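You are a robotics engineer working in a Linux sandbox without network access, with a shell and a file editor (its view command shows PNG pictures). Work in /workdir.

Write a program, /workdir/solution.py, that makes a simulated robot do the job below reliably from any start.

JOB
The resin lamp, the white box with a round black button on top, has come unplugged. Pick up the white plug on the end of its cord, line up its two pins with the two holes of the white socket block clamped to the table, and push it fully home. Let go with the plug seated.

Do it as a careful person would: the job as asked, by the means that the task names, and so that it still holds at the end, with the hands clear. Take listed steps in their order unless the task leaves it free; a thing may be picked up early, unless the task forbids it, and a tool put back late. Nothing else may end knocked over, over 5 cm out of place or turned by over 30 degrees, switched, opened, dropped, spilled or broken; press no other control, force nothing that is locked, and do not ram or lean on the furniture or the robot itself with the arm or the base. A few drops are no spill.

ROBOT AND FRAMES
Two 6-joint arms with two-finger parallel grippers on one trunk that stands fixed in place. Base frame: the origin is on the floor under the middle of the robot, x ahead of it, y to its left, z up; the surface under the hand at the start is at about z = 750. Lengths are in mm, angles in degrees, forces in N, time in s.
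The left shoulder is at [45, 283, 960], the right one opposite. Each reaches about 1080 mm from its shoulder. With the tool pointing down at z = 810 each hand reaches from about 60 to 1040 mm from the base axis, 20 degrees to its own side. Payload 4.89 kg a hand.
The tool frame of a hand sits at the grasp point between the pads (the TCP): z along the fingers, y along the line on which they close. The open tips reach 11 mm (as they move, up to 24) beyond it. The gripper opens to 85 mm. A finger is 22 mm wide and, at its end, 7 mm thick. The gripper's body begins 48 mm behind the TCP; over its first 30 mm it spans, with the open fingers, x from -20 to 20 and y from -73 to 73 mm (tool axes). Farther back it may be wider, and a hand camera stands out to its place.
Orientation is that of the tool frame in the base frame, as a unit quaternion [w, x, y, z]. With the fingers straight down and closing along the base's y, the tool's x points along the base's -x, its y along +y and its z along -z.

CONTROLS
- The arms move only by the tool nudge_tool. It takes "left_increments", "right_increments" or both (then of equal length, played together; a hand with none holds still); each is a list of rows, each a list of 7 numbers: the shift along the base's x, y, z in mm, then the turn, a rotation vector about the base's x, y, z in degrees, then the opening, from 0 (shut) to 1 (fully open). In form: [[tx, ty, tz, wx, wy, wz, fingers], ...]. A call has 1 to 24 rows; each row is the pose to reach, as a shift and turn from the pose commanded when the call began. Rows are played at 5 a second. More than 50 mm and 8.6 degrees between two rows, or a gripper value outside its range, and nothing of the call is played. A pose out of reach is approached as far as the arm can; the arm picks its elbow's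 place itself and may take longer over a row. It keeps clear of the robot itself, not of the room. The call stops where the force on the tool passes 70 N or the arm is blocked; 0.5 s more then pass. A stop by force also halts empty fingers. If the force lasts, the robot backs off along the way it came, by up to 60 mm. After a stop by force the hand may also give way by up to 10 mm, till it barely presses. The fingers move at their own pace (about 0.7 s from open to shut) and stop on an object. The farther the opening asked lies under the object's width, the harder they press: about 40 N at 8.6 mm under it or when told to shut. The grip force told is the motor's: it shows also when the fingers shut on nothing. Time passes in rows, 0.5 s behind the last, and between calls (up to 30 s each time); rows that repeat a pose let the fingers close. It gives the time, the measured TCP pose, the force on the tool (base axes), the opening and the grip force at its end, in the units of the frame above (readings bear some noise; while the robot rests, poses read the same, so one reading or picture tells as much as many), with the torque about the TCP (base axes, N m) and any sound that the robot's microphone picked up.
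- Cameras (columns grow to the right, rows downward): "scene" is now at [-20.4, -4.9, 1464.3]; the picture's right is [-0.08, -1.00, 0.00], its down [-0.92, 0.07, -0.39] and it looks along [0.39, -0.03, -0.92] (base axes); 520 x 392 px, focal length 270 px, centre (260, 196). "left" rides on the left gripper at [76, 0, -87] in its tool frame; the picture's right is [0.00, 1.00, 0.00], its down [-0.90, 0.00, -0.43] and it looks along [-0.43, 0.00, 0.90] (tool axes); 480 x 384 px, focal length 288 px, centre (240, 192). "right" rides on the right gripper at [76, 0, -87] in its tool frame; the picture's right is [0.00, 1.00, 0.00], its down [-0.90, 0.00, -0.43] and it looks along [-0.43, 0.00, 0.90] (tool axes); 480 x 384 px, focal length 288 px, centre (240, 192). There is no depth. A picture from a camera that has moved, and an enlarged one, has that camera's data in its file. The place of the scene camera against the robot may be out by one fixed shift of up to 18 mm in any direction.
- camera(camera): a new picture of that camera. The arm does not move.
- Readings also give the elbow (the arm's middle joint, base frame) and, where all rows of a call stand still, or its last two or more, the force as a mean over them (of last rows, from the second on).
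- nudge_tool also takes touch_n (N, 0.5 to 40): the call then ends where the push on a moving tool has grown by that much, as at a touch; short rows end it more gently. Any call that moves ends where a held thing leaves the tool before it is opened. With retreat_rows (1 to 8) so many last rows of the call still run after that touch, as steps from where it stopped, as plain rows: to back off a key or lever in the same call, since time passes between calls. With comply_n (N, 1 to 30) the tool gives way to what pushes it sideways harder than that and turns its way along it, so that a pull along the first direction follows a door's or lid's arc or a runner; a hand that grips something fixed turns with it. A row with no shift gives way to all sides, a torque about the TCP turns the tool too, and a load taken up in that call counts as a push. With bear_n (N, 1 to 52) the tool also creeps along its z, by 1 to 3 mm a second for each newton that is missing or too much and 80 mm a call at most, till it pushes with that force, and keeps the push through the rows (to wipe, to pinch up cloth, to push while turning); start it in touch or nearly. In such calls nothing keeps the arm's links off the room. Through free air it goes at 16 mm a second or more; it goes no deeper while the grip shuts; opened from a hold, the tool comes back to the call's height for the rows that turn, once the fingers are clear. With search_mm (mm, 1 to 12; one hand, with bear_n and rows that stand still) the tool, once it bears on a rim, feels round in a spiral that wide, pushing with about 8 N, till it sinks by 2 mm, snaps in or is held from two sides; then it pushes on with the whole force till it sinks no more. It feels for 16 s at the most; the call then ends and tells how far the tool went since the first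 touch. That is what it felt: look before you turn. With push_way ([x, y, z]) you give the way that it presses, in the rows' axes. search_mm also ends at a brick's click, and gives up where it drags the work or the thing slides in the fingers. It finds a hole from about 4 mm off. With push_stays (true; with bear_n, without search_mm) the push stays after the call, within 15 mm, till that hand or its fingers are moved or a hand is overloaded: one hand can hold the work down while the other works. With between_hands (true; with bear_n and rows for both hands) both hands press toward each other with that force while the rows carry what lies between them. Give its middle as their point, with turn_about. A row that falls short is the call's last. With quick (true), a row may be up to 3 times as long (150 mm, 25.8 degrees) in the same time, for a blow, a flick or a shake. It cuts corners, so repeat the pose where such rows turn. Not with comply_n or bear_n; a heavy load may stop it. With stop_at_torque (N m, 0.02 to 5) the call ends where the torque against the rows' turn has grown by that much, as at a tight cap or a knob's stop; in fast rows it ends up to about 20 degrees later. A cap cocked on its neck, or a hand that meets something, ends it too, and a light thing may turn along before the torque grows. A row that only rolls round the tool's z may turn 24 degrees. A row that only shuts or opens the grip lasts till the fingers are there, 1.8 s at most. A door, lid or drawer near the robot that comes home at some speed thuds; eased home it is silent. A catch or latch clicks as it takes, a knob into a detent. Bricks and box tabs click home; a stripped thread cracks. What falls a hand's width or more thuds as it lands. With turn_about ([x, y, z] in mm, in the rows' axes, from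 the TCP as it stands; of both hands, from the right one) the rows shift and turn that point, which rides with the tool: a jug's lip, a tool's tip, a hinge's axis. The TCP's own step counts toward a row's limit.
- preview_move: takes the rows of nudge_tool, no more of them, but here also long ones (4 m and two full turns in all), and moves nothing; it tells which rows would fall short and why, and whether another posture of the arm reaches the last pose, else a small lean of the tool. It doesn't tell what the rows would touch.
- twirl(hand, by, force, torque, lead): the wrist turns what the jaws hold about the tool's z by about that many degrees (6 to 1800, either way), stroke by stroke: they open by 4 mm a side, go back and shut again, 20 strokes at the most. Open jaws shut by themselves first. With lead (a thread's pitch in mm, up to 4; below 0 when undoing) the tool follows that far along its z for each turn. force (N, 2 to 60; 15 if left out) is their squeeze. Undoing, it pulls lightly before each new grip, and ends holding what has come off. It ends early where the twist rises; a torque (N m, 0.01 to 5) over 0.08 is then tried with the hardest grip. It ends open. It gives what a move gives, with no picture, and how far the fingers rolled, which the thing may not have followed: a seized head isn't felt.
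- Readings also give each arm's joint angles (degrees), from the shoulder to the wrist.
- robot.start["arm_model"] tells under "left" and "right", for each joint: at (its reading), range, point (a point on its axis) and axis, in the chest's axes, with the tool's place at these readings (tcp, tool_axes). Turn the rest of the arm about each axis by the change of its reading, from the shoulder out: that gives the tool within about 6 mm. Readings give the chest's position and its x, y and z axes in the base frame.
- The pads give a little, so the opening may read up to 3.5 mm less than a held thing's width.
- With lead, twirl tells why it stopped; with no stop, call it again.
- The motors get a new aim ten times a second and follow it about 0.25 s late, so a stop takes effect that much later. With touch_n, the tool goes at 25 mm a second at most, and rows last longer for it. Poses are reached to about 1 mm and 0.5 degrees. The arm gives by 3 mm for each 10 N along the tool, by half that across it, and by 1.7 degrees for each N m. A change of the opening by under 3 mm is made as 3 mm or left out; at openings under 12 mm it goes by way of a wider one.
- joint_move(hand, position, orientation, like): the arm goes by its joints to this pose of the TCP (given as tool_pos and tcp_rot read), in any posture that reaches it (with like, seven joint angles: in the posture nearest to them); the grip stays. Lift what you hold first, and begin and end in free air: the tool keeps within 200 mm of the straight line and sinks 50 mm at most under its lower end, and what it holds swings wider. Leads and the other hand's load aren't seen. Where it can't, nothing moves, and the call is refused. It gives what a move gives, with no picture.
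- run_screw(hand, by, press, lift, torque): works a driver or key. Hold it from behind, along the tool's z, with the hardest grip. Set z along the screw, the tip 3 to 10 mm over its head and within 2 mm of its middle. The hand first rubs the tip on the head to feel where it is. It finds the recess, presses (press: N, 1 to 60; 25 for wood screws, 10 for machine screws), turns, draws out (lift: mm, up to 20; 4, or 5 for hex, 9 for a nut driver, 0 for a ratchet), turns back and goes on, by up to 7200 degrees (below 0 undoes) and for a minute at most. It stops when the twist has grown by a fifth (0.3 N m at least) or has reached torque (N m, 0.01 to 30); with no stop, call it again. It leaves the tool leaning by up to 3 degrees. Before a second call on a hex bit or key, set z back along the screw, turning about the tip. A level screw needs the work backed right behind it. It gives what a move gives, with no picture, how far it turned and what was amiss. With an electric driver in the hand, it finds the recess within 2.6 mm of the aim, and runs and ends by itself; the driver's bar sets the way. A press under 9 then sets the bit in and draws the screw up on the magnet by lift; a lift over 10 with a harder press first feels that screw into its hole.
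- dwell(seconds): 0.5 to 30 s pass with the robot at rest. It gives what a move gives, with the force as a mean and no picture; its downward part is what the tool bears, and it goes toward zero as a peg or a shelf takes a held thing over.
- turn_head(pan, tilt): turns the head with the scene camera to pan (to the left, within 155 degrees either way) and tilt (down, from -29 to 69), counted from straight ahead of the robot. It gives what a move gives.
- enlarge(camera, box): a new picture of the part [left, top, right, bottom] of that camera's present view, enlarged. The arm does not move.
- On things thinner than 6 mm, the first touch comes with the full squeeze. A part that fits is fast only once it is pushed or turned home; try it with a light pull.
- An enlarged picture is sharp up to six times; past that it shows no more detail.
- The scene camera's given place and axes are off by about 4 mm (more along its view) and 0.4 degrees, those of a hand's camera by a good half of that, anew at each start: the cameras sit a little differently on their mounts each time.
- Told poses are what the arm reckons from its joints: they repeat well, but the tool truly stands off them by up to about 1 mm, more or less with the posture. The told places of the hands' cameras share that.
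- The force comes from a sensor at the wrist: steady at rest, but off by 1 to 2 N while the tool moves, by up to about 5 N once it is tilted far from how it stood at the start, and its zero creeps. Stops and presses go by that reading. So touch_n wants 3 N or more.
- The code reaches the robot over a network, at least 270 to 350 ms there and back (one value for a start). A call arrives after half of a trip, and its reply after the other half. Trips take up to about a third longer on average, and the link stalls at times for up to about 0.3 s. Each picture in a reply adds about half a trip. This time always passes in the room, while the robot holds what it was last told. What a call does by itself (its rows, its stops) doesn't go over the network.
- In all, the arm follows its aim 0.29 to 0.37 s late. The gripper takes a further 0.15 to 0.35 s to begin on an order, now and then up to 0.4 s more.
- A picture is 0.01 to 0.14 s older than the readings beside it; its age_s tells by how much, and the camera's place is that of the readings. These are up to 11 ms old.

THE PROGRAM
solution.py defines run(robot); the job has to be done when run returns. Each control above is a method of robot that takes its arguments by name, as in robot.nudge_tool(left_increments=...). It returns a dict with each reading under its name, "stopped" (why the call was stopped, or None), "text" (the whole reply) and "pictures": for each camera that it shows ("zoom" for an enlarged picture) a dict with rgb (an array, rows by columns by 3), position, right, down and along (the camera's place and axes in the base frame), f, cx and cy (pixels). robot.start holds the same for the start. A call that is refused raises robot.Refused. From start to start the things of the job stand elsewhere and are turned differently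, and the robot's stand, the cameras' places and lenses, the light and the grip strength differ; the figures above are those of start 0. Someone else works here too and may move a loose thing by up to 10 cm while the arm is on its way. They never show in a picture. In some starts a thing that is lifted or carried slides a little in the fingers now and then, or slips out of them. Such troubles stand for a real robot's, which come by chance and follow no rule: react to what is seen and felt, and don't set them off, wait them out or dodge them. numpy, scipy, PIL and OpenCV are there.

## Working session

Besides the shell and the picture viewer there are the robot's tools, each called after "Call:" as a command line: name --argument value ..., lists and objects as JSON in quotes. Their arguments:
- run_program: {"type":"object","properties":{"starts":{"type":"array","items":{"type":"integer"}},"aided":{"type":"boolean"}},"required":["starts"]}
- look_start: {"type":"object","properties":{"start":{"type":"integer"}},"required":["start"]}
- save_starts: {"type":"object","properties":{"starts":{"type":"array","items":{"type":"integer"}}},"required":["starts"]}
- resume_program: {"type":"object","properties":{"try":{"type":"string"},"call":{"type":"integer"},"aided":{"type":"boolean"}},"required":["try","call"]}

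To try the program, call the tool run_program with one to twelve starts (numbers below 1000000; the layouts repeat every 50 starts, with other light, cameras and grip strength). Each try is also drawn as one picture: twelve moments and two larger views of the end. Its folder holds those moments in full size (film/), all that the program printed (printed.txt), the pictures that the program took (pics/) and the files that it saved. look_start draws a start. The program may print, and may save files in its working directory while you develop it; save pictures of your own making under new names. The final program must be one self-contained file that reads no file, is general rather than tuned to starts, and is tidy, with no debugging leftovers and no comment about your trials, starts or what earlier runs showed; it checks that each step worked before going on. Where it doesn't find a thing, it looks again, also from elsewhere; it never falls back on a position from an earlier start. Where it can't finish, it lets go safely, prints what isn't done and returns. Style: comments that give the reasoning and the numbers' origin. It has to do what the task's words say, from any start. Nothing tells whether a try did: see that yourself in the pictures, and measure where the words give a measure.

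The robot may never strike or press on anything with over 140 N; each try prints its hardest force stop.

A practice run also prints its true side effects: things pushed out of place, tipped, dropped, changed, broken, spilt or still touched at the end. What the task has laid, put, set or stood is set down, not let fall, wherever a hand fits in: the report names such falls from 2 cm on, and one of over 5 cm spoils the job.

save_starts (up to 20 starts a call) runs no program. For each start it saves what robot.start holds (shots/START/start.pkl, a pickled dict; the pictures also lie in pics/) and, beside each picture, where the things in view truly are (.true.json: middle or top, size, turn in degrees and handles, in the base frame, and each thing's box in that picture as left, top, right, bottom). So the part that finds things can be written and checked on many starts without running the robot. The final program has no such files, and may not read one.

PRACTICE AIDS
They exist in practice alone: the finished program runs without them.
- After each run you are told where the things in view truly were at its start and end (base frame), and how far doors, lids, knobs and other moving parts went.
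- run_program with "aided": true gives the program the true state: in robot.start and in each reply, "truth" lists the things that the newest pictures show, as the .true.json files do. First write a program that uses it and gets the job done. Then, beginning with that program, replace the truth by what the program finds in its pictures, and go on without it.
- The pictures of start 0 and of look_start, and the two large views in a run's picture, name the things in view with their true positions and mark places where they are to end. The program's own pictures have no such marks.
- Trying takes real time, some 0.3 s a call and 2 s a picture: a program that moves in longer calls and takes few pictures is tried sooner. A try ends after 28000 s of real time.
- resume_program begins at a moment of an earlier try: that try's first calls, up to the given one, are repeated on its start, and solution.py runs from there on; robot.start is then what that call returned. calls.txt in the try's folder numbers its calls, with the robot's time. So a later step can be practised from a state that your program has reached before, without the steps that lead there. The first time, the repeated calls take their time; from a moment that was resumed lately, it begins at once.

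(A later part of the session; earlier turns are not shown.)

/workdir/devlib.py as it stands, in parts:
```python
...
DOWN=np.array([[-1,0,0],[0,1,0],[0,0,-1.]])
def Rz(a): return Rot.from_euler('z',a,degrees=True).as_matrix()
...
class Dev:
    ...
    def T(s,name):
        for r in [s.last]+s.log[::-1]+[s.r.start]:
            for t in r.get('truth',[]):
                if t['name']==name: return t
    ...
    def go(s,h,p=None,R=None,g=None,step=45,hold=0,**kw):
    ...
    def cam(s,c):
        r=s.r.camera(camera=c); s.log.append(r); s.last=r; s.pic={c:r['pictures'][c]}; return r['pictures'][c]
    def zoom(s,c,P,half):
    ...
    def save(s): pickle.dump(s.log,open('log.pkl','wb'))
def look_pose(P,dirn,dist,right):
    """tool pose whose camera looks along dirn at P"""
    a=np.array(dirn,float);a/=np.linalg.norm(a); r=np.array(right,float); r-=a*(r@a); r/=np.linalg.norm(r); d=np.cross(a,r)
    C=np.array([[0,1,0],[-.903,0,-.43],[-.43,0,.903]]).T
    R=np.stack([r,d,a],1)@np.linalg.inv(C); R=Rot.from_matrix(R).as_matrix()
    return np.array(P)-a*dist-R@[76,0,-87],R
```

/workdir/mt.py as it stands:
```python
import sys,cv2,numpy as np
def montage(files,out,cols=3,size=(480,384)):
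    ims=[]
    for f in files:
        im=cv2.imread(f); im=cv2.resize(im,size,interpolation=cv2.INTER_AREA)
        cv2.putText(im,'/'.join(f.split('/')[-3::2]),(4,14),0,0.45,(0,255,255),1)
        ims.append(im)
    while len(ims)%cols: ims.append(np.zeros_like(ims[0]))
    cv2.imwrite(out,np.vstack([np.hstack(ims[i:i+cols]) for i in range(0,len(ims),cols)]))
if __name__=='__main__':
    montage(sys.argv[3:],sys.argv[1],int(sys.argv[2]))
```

View /workdir/pics/a.png

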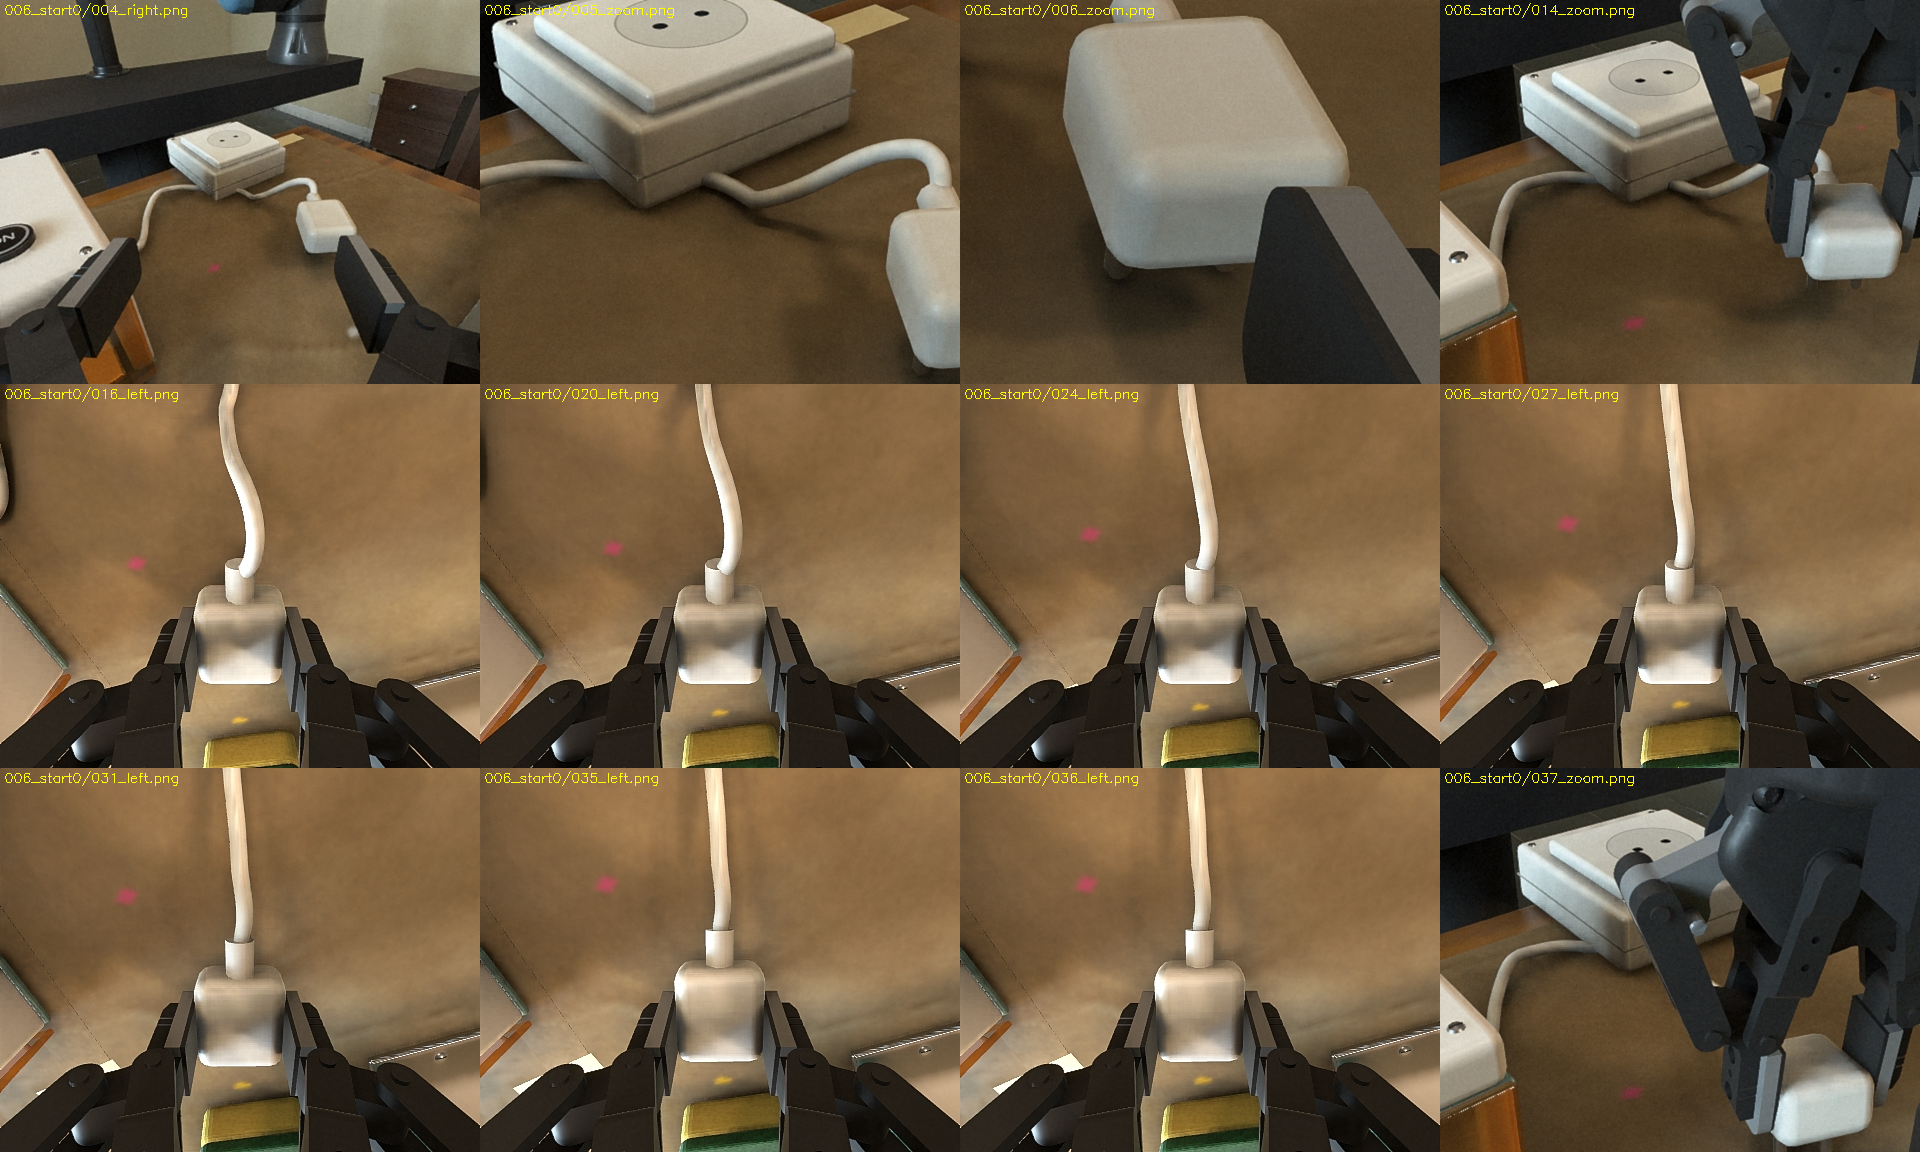

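```bash
cd /workdir; cat > e3.py <<'E'
def run(robot):
    d=Dev(robot); d.rep=lambda *a:None
    t=d.T('resin lamp plug'); P=np.array(t['centre']); S=np.array(d.T('socket')['centre'])
    p=d.cur['right'][0]
    d.go('right',[p[0]-50,-480,1100])
    d.zoom('scene',(P+S)/2,220)
    for i,a in enumerate([90,0,-90,-180]):
        R=Rz(a)@DOWN
        q=P+R[:,0]*30; q[2]=925
        if i==0: d.go('left',[q[0],q[1],1000],R)
        d.go('left',q,R)
        d.cam('left'); d.zoom('left',P,55)
    for a in (-180,-90,0):
        R=Rz(a)@DOWN
        q=S+R[:,0]*30; q[2]=925
        d.go('left',q,R)
        d.cam('left'); d.zoom('left',S+[0,0,11],45)
    d.log.insert(0,robot.start)
    d.save()
E
cat devlib.py e3.py > solution.py
```

```text
(no output)
```

Call:
run_program --starts '[1,4,5,13,18,19,24,26]' --aided true

```text
start 1: the program ran to its end; ended at 33 s after 25 calls; force stops 0; side effects: none; picture: runs/007_start1/film.png
truly, at the start (base frame, mm): resin lamp plug middle [394.0, 21.0, 771.0], turned -157.0 degrees; socket middle [305.0, 60.0, 782.0], turned 90.0 degrees; resin lamp button middle [440.0, -140.0, 843.0], slid to -0.0 (shut 0.0, open 2.0); back roller middle [606.0, 145.0, 855.0], turned to 0.0 degrees (shut 0.0, open 360.0); sponge middle [615.0, -35.0, 766.0]; clay roller crank middle [634.0, 193.0, 874.0], turned to 0.0 degrees (shut 0.0, open 360.0); resin lamp middle [405.0, -190.0, 795.0], turned 90.0 degrees; resin lamp drawer middle [442.0, -190.0, 774.0], slid to 0.0 (shut 0.0, open 100.0); pink polymer clay slab middle [740.0, -30.0, 754.0], turned 96.0 degrees; resin lamp cord middle [355.0, 0.0, 762.0]; rinsing cup middle [675.0, -272.0, 788.0], turned 90.0 degrees; resin pot lid middle [528.0, -309.0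, 779.0], turned 90.0 degrees; resin pot middle [528.0, -309.0, 765.0], turned 90.0 degrees; green paint pot lid middle [551.0, -369.0, 779.0], turned 90.0 degrees; yellow clay ball middle [634.0, -350.0, 763.0]; green paint pot middle [551.0, -369.0, 765.0], turned 90.0 degrees
truly, at the end (base frame, mm): resin lamp plug middle [394.0, 21.0, 771.0], turned -157.0 degrees; socket middle [305.0, 60.0, 782.0], turned 90.0 degrees; resin lamp cord middle [355.0, 0.0, 762.0]; resin lamp button middle [440.0, -140.0, 843.0], slid to -0.0 (shut 0.0, open 2.0); resin lamp middle [405.0, -190.0, 795.0], turned 90.0 degrees; paint brush middle [376.0, -585.0, 837.0], turned 90.0 degrees; paint brush middle [341.0, -556.0, 837.0], turned 90.0 degrees; blue paint pot lid middle [522.0, -438.0, 779.0], turned 90.0 degrees; red paint pot lid middle [562.0, -492.0, 779.0], turned 90.0 degrees; yellow paint pot lid middle [535.0, -550.0, 779.0], turned 90.0 degrees; banding wheel plate middle [385.0, -415.0, 800.0], turned to -0.0 degrees (shut 0.0, open 360.0); paint brush middle [334.0, -600.0, 838.0], turned 91.0 degrees; resin lamp drawer middle [442.0, -190.0, 774.0], slid to 0.0 (shut 0.0, open 100.0); cone modelling tool middle [547.0, -677.0, 826.0], turned 129.0 degrees; blue paint pot middle [522.0, -438.0, 765.0], turned 90.0 degrees; green paint pot lid middle [551.0, -369.0, 779.0], turned 90.0 degrees
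truly, parts that move: resin lamp button slides from 0 (shut) to 2 (open) mm: -0 at the start, -0 to -0 on the way, -0 at the end; back roller turns from 0 (shut) to 360 (open) degrees: 0 at the start, 0 to 0 on the way, 0 at the end; clay roller crank turns from 0 (shut) to 360 (open) degrees: 0 at the start, 0 to 0 on the way, 0 at the end; resin lamp drawer slides from 0 (shut) to 100 (open) mm: 0 at the start, 0 to 0 on the way, 0 at the end; banding wheel plate turns from 0 (shut) to 360 (open) degrees: -0 at the start, -0 to -0 on the way, -0 at the end

start 4: the program ran to its end; ended at 33 s after 25 calls; force stops 0; side effects: none; picture: runs/007_start4/film.png
truly, at the start (base frame, mm): resin lamp plug middle [418.0, 38.0, 772.0], turned 172.0 degrees; socket middle [355.0, 110.0, 782.0], turned 90.0 degrees; resin lamp button middle [490.0, -90.0, 843.0], slid to -0.0 (shut 0.0, open 2.0); back roller middle [656.0, 195.0, 855.0], turned to 0.0 degrees (shut 0.0, open 360.0); sponge middle [665.0, 15.0, 766.0]; resin lamp middle [455.0, -140.0, 795.0], turned 90.0 degrees; clay roller crank middle [684.0, 243.0, 874.0], turned to 0.0 degrees (shut 0.0, open 360.0); resin lamp drawer middle [492.0, -140.0, 774.0], slid to 0.0 (shut 0.0, open 100.0); resin lamp cord middle [403.0, 43.0, 765.0]; pink polymer clay slab middle [790.0, 20.0, 754.0], turned 96.0 degrees; resin pot lid middle [578.0, -259.0, 779.0], turned 90.0 degrees; rinsing cup middle [725.0, -222.0, 788.0], turned 90.0 degrees; resin pot middle [578.0, -259.0, 765.0], turned 90.0 degrees; green paint pot lid middle [601.0, -319.0, 779.0], turned 90.0 degrees; green paint pot middle [601.0, -319.0, 765.0], turned 90.0 degrees; yellow clay ball middle [684.0, -300.0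, 763.0]
truly, at the end (base frame, mm): resin lamp plug middle [418.0, 38.0, 772.0], turned 172.0 degrees; socket middle [355.0, 110.0, 782.0], turned 90.0 degrees; resin lamp cord middle [403.0, 43.0, 765.0]; paint brush middle [426.0, -535.0, 837.0], turned 90.0 degrees; paint brush middle [391.0, -506.0, 837.0], turned 90.0 degrees; paint brush middle [384.0, -550.0, 838.0], turned 91.0 degrees; resin lamp middle [455.0, -140.0, 795.0], turned 90.0 degrees; cone modelling tool middle [597.0, -627.0, 826.0], turned 129.0 degrees; ball modelling tool middle [587.0, -634.0, 825.0], turned 116.0 degrees; yellow paint pot lid middle [585.0, -500.0, 779.0], turned 90.0 degrees; banding wheel plate middle [435.0, -365.0, 800.0], turned to -0.0 degrees (shut 0.0, open 360.0); brush cup middle [400.0, -530.0, 795.0], turned 90.0 degrees; red paint pot lid middle [612.0, -442.0, 779.0], turned 90.0 degrees; resin lamp drawer middle [492.0, -140.0, 774.0], slid to 0.0 (shut 0.0, open 100.0); blue paint pot lid middle [572.0, -388.0, 779.0], turned 90.0 degrees; yellow paint pot middle [585.0, -500.0, 765.0], turned 90.0 degrees
truly, parts that move: resin lamp button slides from 0 (shut) to 2 (open) mm: -0 at the start, -0 to -0 on the way, -0 at the end; back roller turns from 0 (shut) to 360 (open) degrees: 0 at the start, 0 to 0 on the way, 0 at the end; clay roller crank turns from 0 (shut) to 360 (open) degrees: 0 at the start, 0 to 0 on the way, 0 at the end; resin lamp drawer slides from 0 (shut) to 100 (open) mm: 0 at the start, 0 to 0 on the way, 0 at the end; banding wheel plate turns from 0 (shut) to 360 (open) degrees: -0 at the start, -0 to -0 on the way, -0 at the end

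start 5: the program ran to its end; ended at 34 s after 25 calls; force stops 0; side effects: none; picture: runs/007_start5/film.png
truly, at the start (base frame, mm): resin lamp plug middle [358.0, 28.0, 768.0], turned -91.0 degrees; socket middle [305.0, 110.0, 782.0], turned 90.0 degrees; resin lamp button middle [440.0, -90.0, 843.0], slid to -0.0 (shut 0.0, open 2.0); clay roller crank middle [634.0, 243.0, 874.0], turned to 0.0 degrees (shut 0.0, open 360.0); resin lamp middle [405.0, -140.0, 795.0], turned 90.0 degrees; resin lamp drawer middle [442.0, -140.0, 774.0], slid to 0.0 (shut 0.0, open 100.0); sponge middle [615.0, 15.0, 766.0]; resin pot lid middle [528.0, -259.0, 779.0], turned 90.0 degrees; rinsing cup middle [675.0, -222.0, 788.0], turned 90.0 degrees; back roller middle [606.0, 195.0, 855.0], turned to 0.0 degrees (shut 0.0, open 360.0); resin pot middle [528.0, -259.0, 765.0], turned 90.0 degrees; green paint pot lid middle [551.0, -319.0, 779.0], turned 90.0 degrees; yellow clay ball middle [634.0, -300.0, 763.0]; green paint pot middle [551.0, -319.0, 765.0], turned 90.0 degrees; pink polymer clay slab middle [740.0, 20.0, 754.0], turned 96.0 degrees; resin lamp cord middle [313.0, -3.0, 779.0]
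truly, at the end (base frame, mm): resin lamp plug middle [358.0, 28.0, 768.0], turned -91.0 degrees; socket middle [305.0, 110.0, 782.0], turned 90.0 degrees; resin lamp cord middle [313.0, -3.0, 779.0]; resin lamp button middle [440.0, -90.0, 843.0], slid to -0.0 (shut 0.0, open 2.0); paint brush middle [376.0, -535.0, 837.0], turned 90.0 degrees; resin lamp middle [405.0, -140.0, 795.0], turned 90.0 degrees; cone modelling tool middle [547.0, -627.0, 826.0], turned 129.0 degrees; ball modelling tool middle [537.0, -634.0, 825.0], turned 116.0 degrees; yellow paint pot lid middle [535.0, -500.0, 779.0], turned 90.0 degrees; red paint pot lid middle [562.0, -442.0, 779.0], turned 90.0 degrees; blue paint pot lid middle [522.0, -388.0, 779.0], turned 90.0 degrees; resin lamp drawer middle [442.0, -140.0, 774.0], slid to 0.0 (shut 0.0, open 100.0); banding wheel plate middle [385.0, -365.0, 800.0], turned to -0.0 degrees (shut 0.0, open 360.0); glass tool jar middle [540.0, -639.0, 809.0], turned 111.0 degrees; red paint pot middle [562.0, -442.0, 765.0], turned 90.0 degrees; blue paint pot middle [522.0, -388.0, 765.0], turned 90.0 degrees
truly, parts that move: resin lamp button slides from 0 (shut) to 2 (open) mm: -0 at the start, -0 to -0 on the way, -0 at the end; clay roller crank turns from 0 (shut) to 360 (open) degrees: 0 at the start, 0 to 0 on the way, 0 at the end; resin lamp drawer slides from 0 (shut) to 100 (open) mm: 0 at the start, 0 to 0 on the way, 0 at the end; back roller turns from 0 (shut) to 360 (open) degrees: 0 at the start, 0 to 0 on the way, 0 at the end; banding wheel plate turns from 0 (shut) to 360 (open) degrees: -0 at the start, -0 to -0 on the way, -0 at the end

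start 13: the program ran to its end; ended at 35 s after 25 calls; force stops 0; side effects: none; picture: runs/007_start13/film.png
truly, at the start (base frame, mm): resin lamp plug middle [325.0, 65.0, 771.0], turned 17.0 degrees; socket middle [255.0, 60.0, 782.0], turned 90.0 degrees; clay roller crank middle [584.0, 193.0, 874.0], turned to 0.0 degrees (shut 0.0, open 360.0); back roller middle [556.0, 145.0, 855.0], turned to 0.0 degrees (shut 0.0, open 360.0); resin lamp button middle [390.0, -140.0, 843.0], slid to -0.0 (shut 0.0, open 2.0); sponge middle [565.0, -35.0, 766.0]; pink polymer clay slab middle [690.0, -30.0, 754.0], turned 96.0 degrees; resin lamp middle [355.0, -190.0, 795.0], turned 90.0 degrees; resin lamp drawer middle [392.0, -190.0, 774.0], slid to 0.0 (shut 0.0, open 100.0); rinsing cup middle [625.0, -272.0, 788.0], turned 90.0 degrees; resin pot lid middle [478.0, -309.0, 779.0], turned 90.0 degrees; resin lamp cord middle [307.0, -11.0, 761.0]; resin pot middle [478.0, -309.0, 765.0], turned 90.0 degrees; yellow clay ball middle [584.0, -350.0, 763.0]; green paint pot lid middle [501.0, -369.0, 779.0], turned 90.0 degrees
truly, at the end (base frame, mm): resin lamp plug middle [325.0, 65.0, 771.0], turned 17.0 degrees; socket middle [255.0, 60.0, 782.0], turned 90.0 degrees; resin lamp cord middle [307.0, -11.0, 761.0]; resin lamp button middle [390.0, -140.0, 843.0], slid to -0.0 (shut 0.0, open 2.0); resin lamp middle [355.0, -190.0, 795.0], turned 90.0 degrees; red paint pot lid middle [512.0, -492.0, 779.0], turned 90.0 degrees; blue paint pot lid middle [472.0, -438.0, 779.0], turned 90.0 degrees; yellow paint pot lid middle [485.0, -550.0, 779.0], turned 90.0 degrees; resin lamp drawer middle [392.0, -190.0, 774.0], slid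 to 0.0 (shut 0.0, open 100.0); red paint pot middle [512.0, -492.0, 765.0], turned 90.0 degrees; cone modelling tool middle [497.0, -677.0, 826.0], turned 129.0 degrees; green paint pot lid middle [501.0, -369.0, 779.0], turned 90.0 degrees; blue paint pot middle [472.0, -438.0, 765.0], turned 90.0 degrees; ball modelling tool middle [488.0, -684.0, 825.0], turned 116.0 degrees; back roller middle [556.0, 145.0, 855.0], turned to 0.0 degrees (shut 0.0, open 360.0); banding wheel plate middle [335.0, -415.0, 800.0], turned to -0.0 degrees (shut 0.0, open 360.0)
truly, parts that move: clay roller crank turns from 0 (shut) to 360 (open) degrees: 0 at the start, 0 to 0 on the way, 0 at the end; back roller turns from 0 (shut) to 360 (open) degrees: 0 at the start, 0 to 0 on the way, 0 at the end; resin lamp button slides from 0 (shut) to 2 (open) mm: -0 at the start, -0 to -0 on the way, -0 at the end; resin lamp drawer slides from 0 (shut) to 100 (open) mm: 0 at the start, 0 to 0 on the way, 0 at the end; banding wheel plate turns from 0 (shut) to 360 (open) degrees: -0 at the start, -0 to -0 on the way, -0 at the end

start 18: the program ran to its end; ended at 36 s after 25 calls; force stops 0; side effects: none; picture: runs/007_start18/film.png
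truly, at the start (base frame, mm): resin lamp plug middle [338.0, 174.0, 771.0], turned -100.0 degrees; socket middle [255.0, 110.0, 782.0], turned 90.0 degrees; resin lamp button middle [390.0, -90.0, 843.0], slid to -0.0 (shut 0.0, open 2.0); back roller middle [556.0, 195.0, 855.0], turned to 0.0 degrees (shut 0.0, open 360.0); sponge middle [565.0, 15.0, 766.0]; clay roller crank middle [584.0, 243.0, 874.0], turned to 0.0 degrees (shut 0.0, open 360.0); pink polymer clay slab middle [690.0, 20.0, 754.0], turned 96.0 degrees; rinsing cup middle [625.0, -222.0, 788.0], turned 90.0 degrees; resin lamp middle [355.0, -140.0, 795.0], turned 90.0 degrees; resin lamp drawer middle [392.0, -140.0, 774.0], slid to 0.0 (shut 0.0, open 100.0); resin pot lid middle [478.0, -259.0, 779.0], turned 90.0 degrees; resin pot middle [478.0, -259.0, 765.0], turned 90.0 degrees; resin lamp cord middle [291.0, 76.0, 784.0]; yellow clay ball middle [584.0, -300.0, 763.0]; green paint pot lid middle [501.0, -319.0, 779.0], turned 90.0 degrees; clay disc middle [690.0, -270.0, 754.0], turned 90.0 degrees
truly, at the end (base frame, mm): resin lamp plug middle [338.0, 174.0, 771.0], turned -100.0 degrees; socket middle [255.0, 110.0, 782.0], turned 90.0 degrees; resin lamp cord middle [291.0, 76.0, 784.0]; resin lamp button middle [390.0, -90.0, 843.0], slid to -0.0 (shut 0.0, open 2.0); resin lamp middle [355.0, -140.0, 795.0], turned 90.0 degrees; cone modelling tool middle [497.0, -627.0, 826.0], turned 129.0 degrees; ball modelling tool middle [488.0, -634.0, 825.0], turned 116.0 degrees; yellow paint pot lid middle [485.0, -500.0, 779.0], turned 90.0 degrees; red paint pot lid middle [512.0, -442.0, 779.0], turned 90.0 degrees; resin lamp drawer middle [392.0, -140.0, 774.0], slid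 to 0.0 (shut 0.0, open 100.0); blue paint pot lid middle [472.0, -388.0, 779.0], turned 90.0 degrees; yellow paint pot middle [485.0, -500.0, 765.0], turned 90.0 degrees; red paint pot middle [512.0, -442.0, 765.0], turned 90.0 degrees; glass tool jar middle [490.0, -639.0, 809.0], turned 111.0 degrees; blue paint pot middle [472.0, -388.0, 765.0], turned 90.0 degrees; green paint pot lid middle [501.0, -319.0, 779.0], turned 90.0 degrees
truly, parts that move: resin lamp button slides from 0 (shut) to 2 (open) mm: -0 at the start, -0 to -0 on the way, -0 at the end; back roller turns from 0 (shut) to 360 (open) degrees: 0 at the start, 0 to 0 on the way, 0 at the end; clay roller crank turns from 0 (shut) to 360 (open) degrees: 0 at the start, 0 to 0 on the way, 0 at the end; resin lamp drawer slides from 0 (shut) to 100 (open) mm: 0 at the start, 0 to 0 on the way, 0 at the end; banding wheel plate turns from 0 (shut) to 360 (open) degrees: -0 at the start, -0 to -0 on the way, -0 at the end

start 19: the program ran to its end; ended at 36 s after 25 calls; force stops 0; side effects: none; picture: runs/007_start19/film.png
truly, at the start (base frame, mm): resin lamp plug middle [498.0, 34.0, 767.0], turned 120.0 degrees; socket middle [305.0, 110.0, 782.0], turned 90.0 degrees; clay roller crank middle [634.0, 243.0, 874.0], turned to 0.0 degrees (shut 0.0, open 360.0); resin lamp button middle [440.0, -90.0, 843.0], slid to -0.0 (shut 0.0, open 2.0); back roller middle [606.0, 195.0, 855.0], turned to 0.0 degrees (shut 0.0, open 360.0); sponge middle [615.0, 15.0, 766.0]; resin lamp middle [405.0, -140.0, 795.0], turned 90.0 degrees; resin lamp drawer middle [442.0, -140.0, 774.0], slid to 0.0 (shut 0.0, open 100.0); resin lamp cord middle [461.0, 46.0, 759.0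]; rinsing cup middle [675.0, -222.0, 788.0], turned 90.0 degrees; resin pot lid middle [528.0, -259.0, 779.0], turned 90.0 degrees; resin pot middle [528.0, -259.0, 765.0], turned 90.0 degrees; pink polymer clay slab middle [740.0, 20.0, 754.0], turned 96.0 degrees; green paint pot lid middle [551.0, -319.0, 779.0], turned 90.0 degrees; yellow clay ball middle [634.0, -300.0, 763.0]; green paint pot middle [551.0, -319.0, 765.0], turned 90.0 degrees
truly, at the end (base frame, mm): resin lamp plug middle [498.0, 34.0, 767.0], turned 120.0 degrees; socket middle [305.0, 110.0, 782.0], turned 90.0 degrees; resin lamp cord middle [461.0, 46.0, 759.0]; resin lamp button middle [440.0, -90.0, 843.0], slid to -0.0 (shut 0.0, open 2.0); paint brush middle [376.0, -535.0, 837.0], turned 90.0 degrees; resin lamp middle [405.0, -140.0, 795.0], turned 90.0 degrees; paint brush middle [341.0, -506.0, 837.0], turned 90.0 degrees; cone modelling tool middle [547.0, -627.0, 826.0], turned 129.0 degrees; ball modelling tool middle [537.0, -634.0, 825.0], turned 116.0 degrees; paint brush middle [334.0, -550.0, 838.0], turned 91.0 degrees; yellow paint pot lid middle [535.0, -500.0, 779.0], turned 90.0 degrees; red paint pot lid middle [562.0, -442.0, 779.0], turned 90.0 degrees; blue paint pot lid middle [522.0, -388.0, 779.0], turned 90.0 degrees; resin lamp drawer middle [442.0, -140.0, 774.0], slid to 0.0 (shut 0.0, open 100.0); yellow paint pot middle [535.0, -500.0, 765.0], turned 90.0 degrees; glass tool jar middle [540.0, -639.0, 809.0], turned 111.0 degrees
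truly, parts that move: clay roller crank turns from 0 (shut) to 360 (open) degrees: 0 at the start, 0 to 0 on the way, 0 at the end; resin lamp button slides from 0 (shut) to 2 (open) mm: -0 at the start, -0 to -0 on the way, -0 at the end; back roller turns from 0 (shut) to 360 (open) degrees: 0 at the start, 0 to 0 on the way, 0 at the end; resin lamp drawer slides from 0 (shut) to 100 (open) mm: 0 at the start, 0 to 0 on the way, 0 at the end; banding wheel plate turns from 0 (shut) to 360 (open) degrees: -0 at the start, -0 to -0 on the way, -0 at the end

start 24: the program ran to its end; ended at 39 s after 25 calls; force stops 0; side effects: none; picture: runs/007_start24/film.png
truly, at the start (base frame, mm): resin lamp plug middle [489.0, -165.0, 770.0], turned -34.0 degrees; socket middle [255.0, 60.0, 782.0], turned 90.0 degrees; clay roller crank middle [584.0, 193.0, 874.0], turned to 0.0 degrees (shut 0.0, open 360.0); back roller middle [556.0, 145.0, 855.0], turned to 0.0 degrees (shut 0.0, open 360.0); rinsing cup middle [625.0, -272.0, 788.0], turned 90.0 degrees; yellow clay ball middle [584.0, -350.0, 763.0]; resin pot lid middle [478.0, -309.0, 779.0], turned 90.0 degrees; green paint pot lid middle [501.0, -369.0, 779.0], turned 90.0 degrees; green paint pot middle [501.0, -369.0, 765.0], turned 90.0 degrees; clay disc middle [690.0, -320.0, 754.0], turned 90.0 degrees; blue paint pot lid middle [472.0, -438.0, 779.0], turned 90.0 degrees; clay disc middle [690.0, -390.0, 754.0], turned 90.0 degrees; blue paint pot middle [472.0, -438.0, 765.0], turned 90.0 degrees; resin lamp button middle [390.0, -140.0, 843.0], slid to -0.0 (shut 0.0, open 2.0); red paint pot lid middle [512.0, -492.0, 779.0], turned 90.0 degrees; red paint pot middle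 [512.0, -492.0, 765.0], turned 90.0 degrees
truly, at the end (base frame, mm): resin lamp plug middle [489.0, -165.0, 770.0], turned -34.0 degrees; socket middle [255.0, 60.0, 782.0], turned 90.0 degrees; resin lamp button middle [390.0, -140.0, 843.0], slid to -0.0 (shut 0.0, open 2.0); resin lamp cord middle [418.0, -107.0, 774.0]; resin lamp middle [355.0, -190.0, 795.0], turned 90.0 degrees; red paint pot lid middle [512.0, -492.0, 779.0], turned 90.0 degrees; blue paint pot lid middle [472.0, -438.0, 779.0], turned 90.0 degrees; yellow paint pot lid middle [485.0, -550.0, 779.0], turned 90.0 degrees; resin lamp drawer middle [392.0, -190.0, 774.0], slid to 0.0 (shut 0.0, open 100.0); red paint pot middle [512.0, -492.0, 765.0], turned 90.0 degrees; cone modelling tool middle [497.0, -677.0, 826.0], turned 129.0 degrees; green paint pot lid middle [501.0, -369.0, 779.0], turned 90.0 degrees; blue paint pot middle [472.0, -438.0, 765.0], turned 90.0 degrees; ball modelling tool middle [488.0, -684.0, 825.0], turned 116.0 degrees; yellow paint pot middle [485.0, -550.0, 765.0], turned 90.0 degrees; paint brush middle [326.0, -584.0, 837.0], turned 90.0 degrees
truly, parts that move: clay roller crank turns from 0 (shut) to 360 (open) degrees: 0 at the start, 0 to 0 on the way, 0 at the end; back roller turns from 0 (shut) to 360 (open) degrees: 0 at the start, 0 to 0 on the way, 0 at the end; resin lamp button slides from 0 (shut) to 2 (open) mm: -0 at the start, -0 to -0 on the way, -0 at the end; resin lamp drawer slides from 0 (shut) to 100 (open) mm: 0 at the start, 0 to 0 on the way, 0 at the end; banding wheel plate turns from 0 (shut) to 360 (open) degrees: -0 at the start, -0 to -0 on the way, -0 at the end

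start 26: the program ran to its end; ended at 35 s after 25 calls; force stops 0; side effects: none; picture: runs/007_start26/film.png
truly, at the start (base frame, mm): resin lamp plug middle [322.0, 142.0, 771.0], turned 48.0 degrees; socket middle [305.0, 60.0, 782.0], turned 90.0 degrees; back roller middle [606.0, 145.0, 855.0], turned to 0.0 degrees (shut 0.0, open 360.0); resin lamp button middle [440.0, -140.0, 843.0], slid to -0.0 (shut 0.0, open 2.0); clay roller crank middle [634.0, 193.0, 874.0], turned to 0.0 degrees (shut 0.0, open 360.0); sponge middle [615.0, -35.0, 766.0]; resin lamp middle [405.0, -190.0, 795.0], turned 90.0 degrees; resin lamp drawer middle [442.0, -190.0, 774.0], slid to 0.0 (shut 0.0, open 100.0); pink polymer clay slab middle [740.0, -30.0, 754.0], turned 96.0 degrees; resin lamp cord middle [350.0, 7.0, 763.0]; rinsing cup middle [675.0, -272.0, 788.0], turned 90.0 degrees; resin pot lid middle [528.0, -309.0, 779.0], turned 90.0 degrees; resin pot middle [528.0, -309.0, 765.0], turned 90.0 degrees
truly, at the end (base frame, mm): resin lamp plug middle [322.0, 142.0, 771.0], turned 48.0 degrees; socket middle [305.0, 60.0, 782.0], turned 90.0 degrees; resin lamp cord middle [350.0, 7.0, 763.0]; resin lamp button middle [440.0, -140.0, 843.0], slid to -0.0 (shut 0.0, open 2.0); resin lamp middle [405.0, -190.0, 795.0], turned 90.0 degrees; blue paint pot lid middle [522.0, -438.0, 779.0], turned 90.0 degrees; red paint pot lid middle [562.0, -492.0, 779.0], turned 90.0 degrees; yellow paint pot lid middle [535.0, -550.0, 779.0], turned 90.0 degrees; banding wheel plate middle [385.0, -415.0, 800.0], turned to -0.0 degrees (shut 0.0, open 360.0); resin lamp drawer middle [442.0, -190.0, 774.0], slid to 0.0 (shut 0.0, open 100.0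); cone modelling tool middle [547.0, -677.0, 826.0], turned 129.0 degrees; blue paint pot middle [522.0, -438.0, 765.0], turned 90.0 degrees; green paint pot lid middle [551.0, -369.0, 779.0], turned 90.0 degrees; red paint pot middle [562.0, -492.0, 765.0], turned 90.0 degrees; ball modelling tool middle [537.0, -684.0, 825.0], turned 116.0 degrees; yellow paint pot middle [535.0, -550.0, 765.0], turned 90.0 degrees
truly, parts that move: back roller turns from 0 (shut) to 360 (open) degrees: 0 at the start, 0 to 0 on the way, 0 at the end; resin lamp button slides from 0 (shut) to 2 (open) mm: -0 at the start, -0 to -0 on the way, -0 at the end; clay roller crank turns from 0 (shut) to 360 (open) degrees: 0 at the start, 0 to 0 on the way, 0 at the end; resin lamp drawer slides from 0 (shut) to 100 (open) mm: 0 at the start, 0 to 0 on the way, 0 at the end; banding wheel plate turns from 0 (shut) to 360 (open) degrees: -0 at the start, -0 to -0 on the way, -0 at the end
```

```bash
cd /workdir; cat > v1.py <<'E'
import pickle,cv2,numpy as np,sys
rows=[]
for s in [1,4,5,13,18,19,24,26]:
    L=pickle.load(open(f'runs/007_start{s}/log.pkl','rb'))
    full=[r['pictures']['left']['rgb'] for r in L[1:] if 'left' in r['pictures']]
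    zz=[r['pictures']['zoom']['rgb'] for r in L[1:] if 'zoom' in r['pictures']]
    a=full[3].copy(); cv2.putText(a,str(s),(5,25),0,0.8,(255,255,0),2)
    rows.append(np.hstack([a,cv2.resize(zz[2],(480,384))]))
M=np.vstack([np.hstack(rows[i:i+2]) for i in range(0,8,2)])
cv2.imwrite('pics/a.png',cv2.resize(M,None,fx=.85,fy=.85,interpolation=cv2.INTER_AREA)[:,:,::-1])
E
python3 v1.py
```

```text
(no output)
```

View /workdir/pics/a.png

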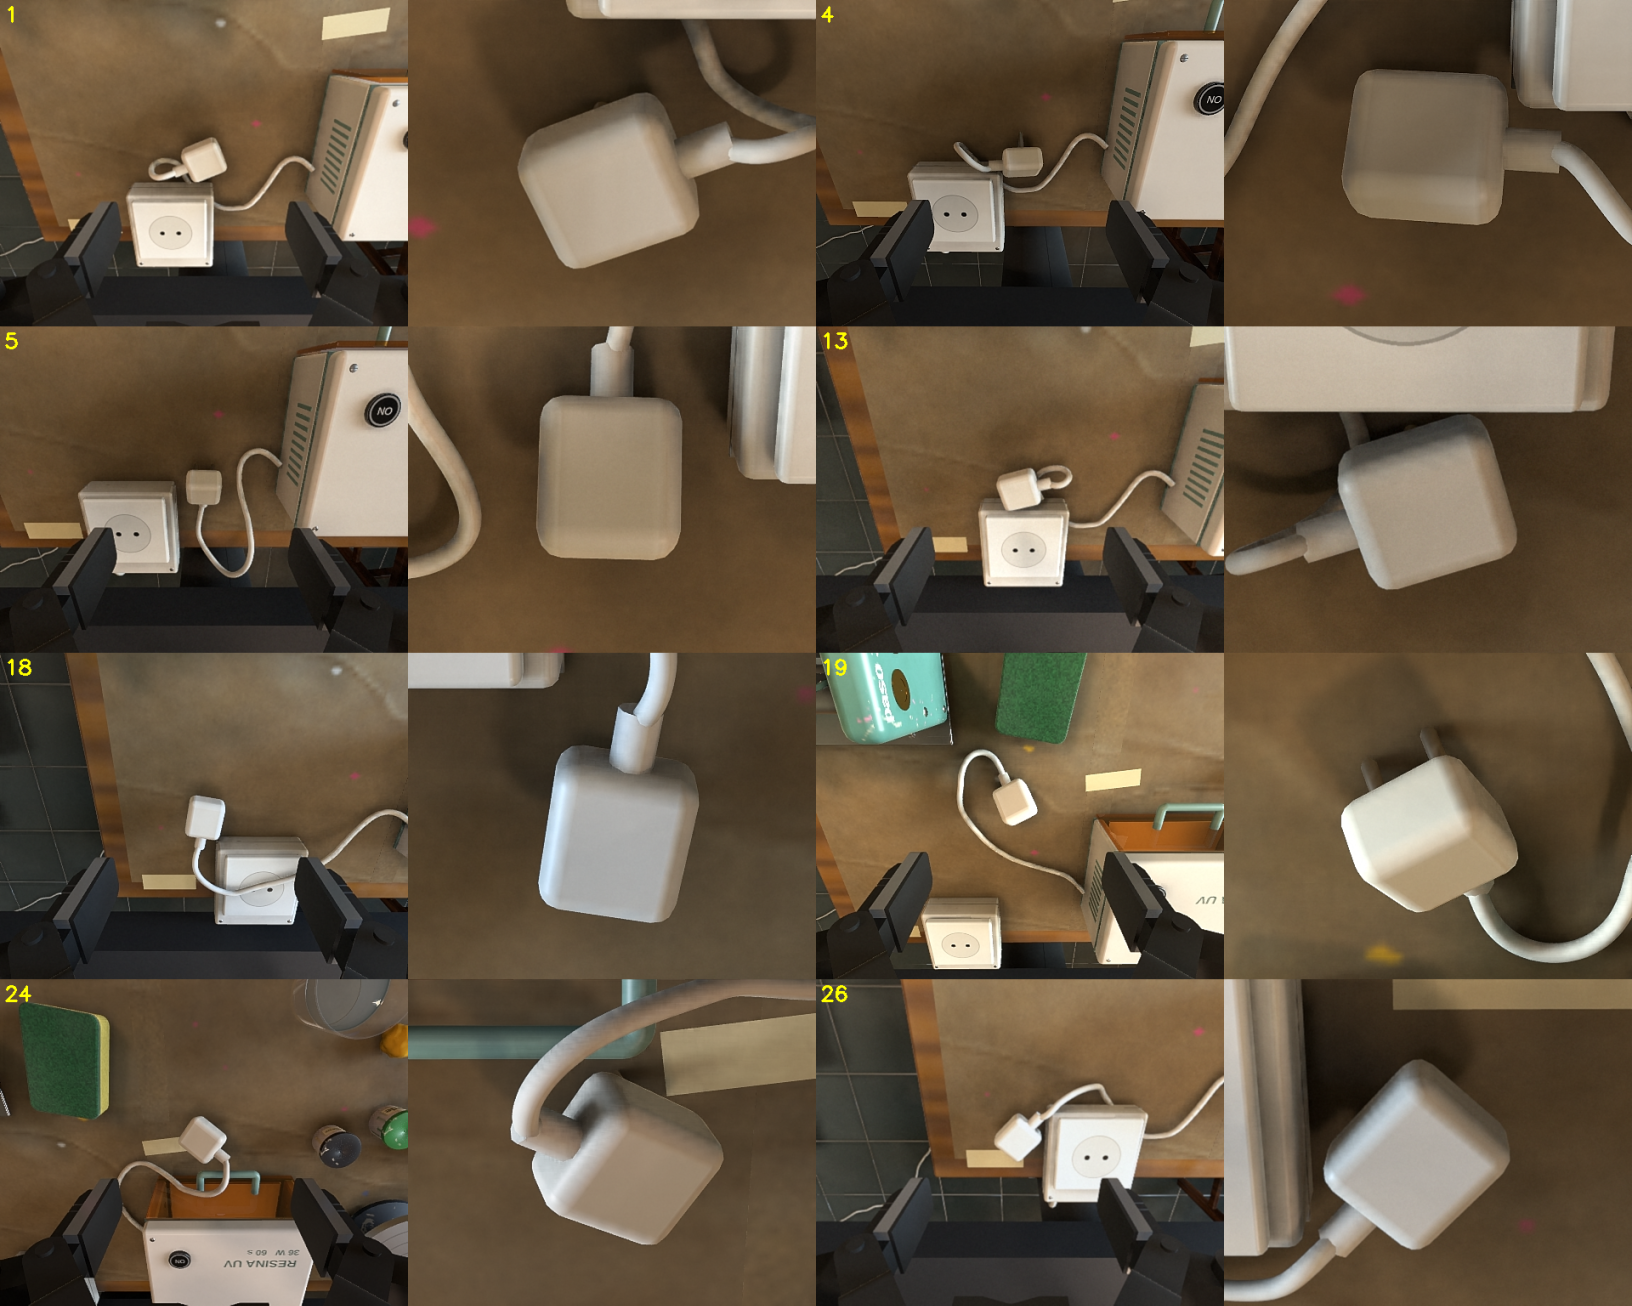

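```bash
cd /workdir; cat > e4.py <<'E'
def run(robot):
    d=Dev(robot)
    t=d.T('resin lamp plug'); P=np.array(t['centre']); S=np.array(d.T('socket')['centre'])
    L=S+[0,0,25]
    p,Rr=look_pose(L,[0.0,1,-0.3],300,[-1,0,0])
    print(p,Rot.from_matrix(Rr).as_quat())
    d.go('right',[p[0],p[1]-50,1000],Rz(90)@DOWN)
    d.go('right',p,Rr)
    yaw=t['yaw']+90
    R=Rz(yaw)@DOWN
    d.go('left',[P[0],P[1],880],R,0.65)
    d.go('left',[P[0],P[1],795],step=20)
    d.go('left',g=0)
    d.zoom('left',P+[0,0,10],45)
    E0=P+R[:,0]*35; E0[2]=795
    E1=np.array([S[0]+70,S[1]-10,846])
    d.go('left',E1-R[:,0]*35+[0,0,-20],step=10)
    d.go('left',E1-R[:,0]*35,step=10)
    for a in np.linspace(yaw,-180,5)[1:]:
        R=Rz(a)@DOWN
        d.go('left',E1-R[:,0]*35,R)
    d.cam('left');d.cam('right')
    d.go('left',[S[0],S[1],846],step=10,hold=2)
    print(d.T('resin lamp plug'))
    d.zoom('left',S+[0,0,45],45); d.zoom('right',L+[0,0,10],50)
    d.go('left',[S[0],S[1],830],step=2,touch_n=6)
    d.zoom('right',L,50); print(d.T('resin lamp plug'))
    d.go('left',hold=2,bear_n=30,search_mm=4)
    d.zoom('right',L,50); print(d.T('resin lamp plug'))
    d.go('left',hold=8,bear_n=40)
    d.zoom('right',L,50); print(d.T('resin lamp plug'))
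    d.go('left',g=0.6)
    d.go('left',[S[0],S[1],900])
    d.zoom('right',L,50); print(d.T('resin lamp plug'))
    d.cam('right')
    d.save()
E
cat devlib.py e4.py > solution.py
```

```text
(no output)
```

Call:
run_program --starts '[0]' --aided true

```text
start 0: the program ran to its end; ended at 49 s after 27 calls; force stops 0; side effects: none; picture: runs/008_start0/film.png
truly, at the start (base frame, mm): resin lamp plug middle [513.0, -11.0, 771.0], turned -123.0 degrees; socket middle [355.0, 10.0, 782.0], turned 90.0 degrees; clay roller crank middle [684.0, 143.0, 874.0], turned to 0.0 degrees (shut 0.0, open 360.0); resin lamp button middle [490.0, -190.0, 843.0], slid to -0.0 (shut 0.0, open 2.0); back roller middle [656.0, 95.0, 855.0], turned to 0.0 degrees (shut 0.0, open 360.0); resin lamp middle [455.0, -240.0, 795.0], turned 90.0 degrees; resin pot lid middle [578.0, -359.0, 779.0], turned 90.0 degrees; resin lamp drawer middle [492.0, -240.0, 774.0], slid to 0.0 (shut 0.0, open 100.0); resin pot middle [578.0, -359.0, 765.0], turned 90.0 degrees; rinsing cup middle [725.0, -322.0, 788.0], turned 90.0 degrees; green paint pot lid middle [601.0, -419.0, 779.0], turned 90.0 degrees; green paint pot middle [601.0, -419.0, 765.0], turned 90.0 degrees; sponge middle [665.0, -85.0, 766.0]; yellow clay ball middle [684.0, -400.0, 763.0]; banding wheel plate middle [435.0, -465.0, 800.0], turned to -0.0 degrees (shut 0.0, open 360.0); blue paint pot lid middle [572.0, -488.0, 779.0], turned 90.0 degrees
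truly, at the end (base frame, mm): resin lamp plug middle [355.0, 10.0, 796.0], turned 90.0 degrees; socket middle [355.0, 10.0, 782.0], turned 90.0 degrees; resin lamp cord middle [397.0, -51.0, 770.0]; resin lamp button middle [490.0, -190.0, 843.0], slid to -0.0 (shut 0.0, open 2.0); resin lamp middle [455.0, -240.0, 795.0], turned 90.0 degrees; back roller middle [656.0, 95.0, 855.0], turned to 0.0 degrees (shut 0.0, open 360.0); resin pot lid middle [578.0, -359.0, 779.0], turned 90.0 degrees; banding wheel plate middle [435.0, -465.0, 800.0], turned to -0.0 degrees (shut 0.0, open 360.0); banding wheel middle [435.0, -465.0, 770.0], turned 90.0 degrees; sponge middle [665.0, -85.0, 766.0]; clay roller crank middle [684.0, 143.0, 874.0], turned to 0.0 degrees (shut 0.0, open 360.0); green paint pot lid middle [601.0, -419.0, 779.0], turned 90.0 degrees; rinsing cup middle [725.0, -322.0, 788.0], turned 90.0 degrees; yellow clay ball middle [684.0, -400.0, 763.0]
truly, parts that move: clay roller crank turns from 0 (shut) to 360 (open) degrees: 0 at the start, 0 to 0 on the way, 0 at the end; resin lamp button slides from 0 (shut) to 2 (open) mm: -0 at the start, -0 to -0 on the way, -0 at the end; back roller turns from 0 (shut) to 360 (open) degrees: 0 at the start, 0 to 0 on the way, 0 at the end; resin lamp drawer slides from 0 (shut) to 100 (open) mm: 0 at the start, 0 to 0 on the way, 0 at the end; banding wheel plate turns from 0 (shut) to 360 (open) degrees: -0 at the start, -0 to -0 on the way, -0 at the end
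1, -10.8, 794.9] [0.3, 0.6, 0.1] [-0.09, 0.03, 0.02] 55.1 0.0 None []
12.1 l [513.1, -10.9, 794.9] [0.4, 0.5, 0.3] [-0.09, 0.07, 0.01] 36.0 39.9 None []
15.1 l [454.5, -19.1, 825.7] [1.9, 1.7, 0.4] [-0.08, 0.04, -0.05] 36.0 40.3 None []
16.8 l [454.1, -19.2, 843.7] [0.3, 0.1, -6.1] [-0.19, -0.24, 0.01] 36.0 39.9 None []
18.9 l [437.2, -33.0, 845.8] [0.1, 0.0, -6.4] [-0.49, -0.05, 0.08] 36.0 40.0 None []
20.9 l [414.7, -33.6, 845.9] [-0.8, -1.5, -6.5] [-0.4, 0.07, 0.09] 36.0 40.3 None []
23.0 l [396.3, -21.4, 845.5] [-1.6, -1.5, -7.0] [-0.32, 0.25, 0.04] 36.0 39.9 None []
25.2 l [389.1, 0.4, 846.3] [-1.9, -2.8, -6.3] [0.1, 0.35, -0.01] 36.0 40.4 None []
28.6 l [355.0, 9.7, 845.7] [0.9, -0.6, -2.8] [-0.22, 0.15, -0.02] 36.0 39.7 None []
{'name': 'resin lamp plug', 'centre': [354.0, 9.0, 822.0], 'size': [36.0, 40.0, 43.0], 'yaw': 90.0, 'tilt': 1, 'foot_top_z': [800.0, 844.0]}
32.4 l [355.4, 9.7, 836.8] [0.8, 0.4, -0.6] [-0.16, 0.02, 0.0] 36.0 39.5 stopped in row 9 (left hand): the force on the tool changed by as much as was asked; the commanded pose now lies on the row's line, as far along as the tool got ["stopped in row 9 (left hand): the force on the tool changed by as much as was asked; the commanded pose now lies on the row's line, as far along as the tool got"]
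{'name': 'resin lamp plug', 'centre': [355.0, 10.0, 814.0], 'size': [36.0, 40.0, 43.0], 'yaw': 90.0, 'tilt': 1, 'foot_top_z': [792.0, 836.0]}
39.4 l [355.3, 9.6, 823.5] [0.2, 0.6, -0.1] [-0.2, -0.03, -0.05] 36.0 39.9 stopped in row 3 (left hand): it sank and bears again, or is held from two sides; the commanded pose is now the measured one ['the left tool went since the first touch: [0.4, 0.0, -12.8]', 'stopped in row 3 (left hand): it sank and bears again, or is held from two sides; the commanded pose is now the measured one']
{'name': 'resin lamp plug', 'centre': [355.0, 10.0, 800.0], 'size': [36.0, 40.0, 43.0], 'yaw': 90.0, 'tilt': 1, 'foot_top_z': [778.0, 822.0]}
42.9 l [355.4, 9.7, 818.6] [-5.4, 8.6, 34.0] [-0.14, 0.28, 0.07] 36.0 40.0 None ['heard: snap']
{'name': 'resin lamp plug', 'centre': [355.0, 10.0, 796.0], 'size': [36.0, 40.0, 43.0], 'yaw': 90.0, 'tilt': 0, 'foot_top_z': [774.0, 817.0]}
46.0 l [355.4, 9.8, 818.7] [0.1, 1.5, 0.0] [-0.22, 0.0, 0.0] 50.8 0.0 None []
47.6 l [354.2, 10.8, 884.6] [0.3, -0.2, -0.8] [0.04, 0.06, 0.0] 50.8 0.2 None []
{'name': 'resin lamp plug', 'centre': [355.0, 10.0, 796.0], 'size': [36.0, 40.0, 43.0], 'yaw': 90.0, 'tilt': 0, 'foot_top_z': [774.0, 817.0]}
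```

```bash
cd /workdir; head -c 900 runs/008_start0/printed.txt; python3 mt.py pics/a.png 4 $(ls runs/008_start0/pics/*.png | tail -n +4)
```

```text
[ 355.         -161.84574918  891.14123923] [-0.64638161  0.64638161  0.2866894   0.2866894 ]
3.3 r [354.7, -212.4, 1000.1] [0.3, -0.5, -0.4] [0.08, 0.05, 0.0] 85.1 0.0 None []
5.6 r [354.6, -161.6, 890.9] [-0.5, -1.7, 1.6] [0.01, -0.06, -0.03] 85.1 0.1 None []
8.2 l [512.2, -11.1, 879.6] [-0.1, 0.4, -0.2] [-0.07, 0.0, 0.0] 55.1 0.0 None []
10.2 l [513.1, -10.8, 794.9] [0.3, 0.6, 0.1] [-0.09, 0.03, 0.02] 55.1 0.0 None []
12.1 l [513.1, -10.9, 794.9] [0.4, 0.5, 0.3] [-0.09, 0.07, 0.01] 36.0 39.9 None []
15.1 l [454.5, -19.1, 825.7] [1.9, 1.7, 0.4] [-0.08, 0.04, -0.05] 36.0 40.3 None []
16.8 l [454.1, -19.2, 843.7] [0.3, 0.1, -6.1] [-0.19, -0.24, 0.01] 36.0 39.9 None []
18.9 l [437.2, -33.0, 845.8] [0.1, 0.0, -6.4] [-0.49, -0.05, 0.08] 36.0 40.0 None []
20.9 l [414.7, -33.6, 845.9] [-0.8, -1.5, -6.5] [-0.4, 0.07, 0.09] 36.0 40.3 None []
23.0 l [396.3, -21.4, 845.5] [-1.6, -1.5, -7.0] [-0.3
```

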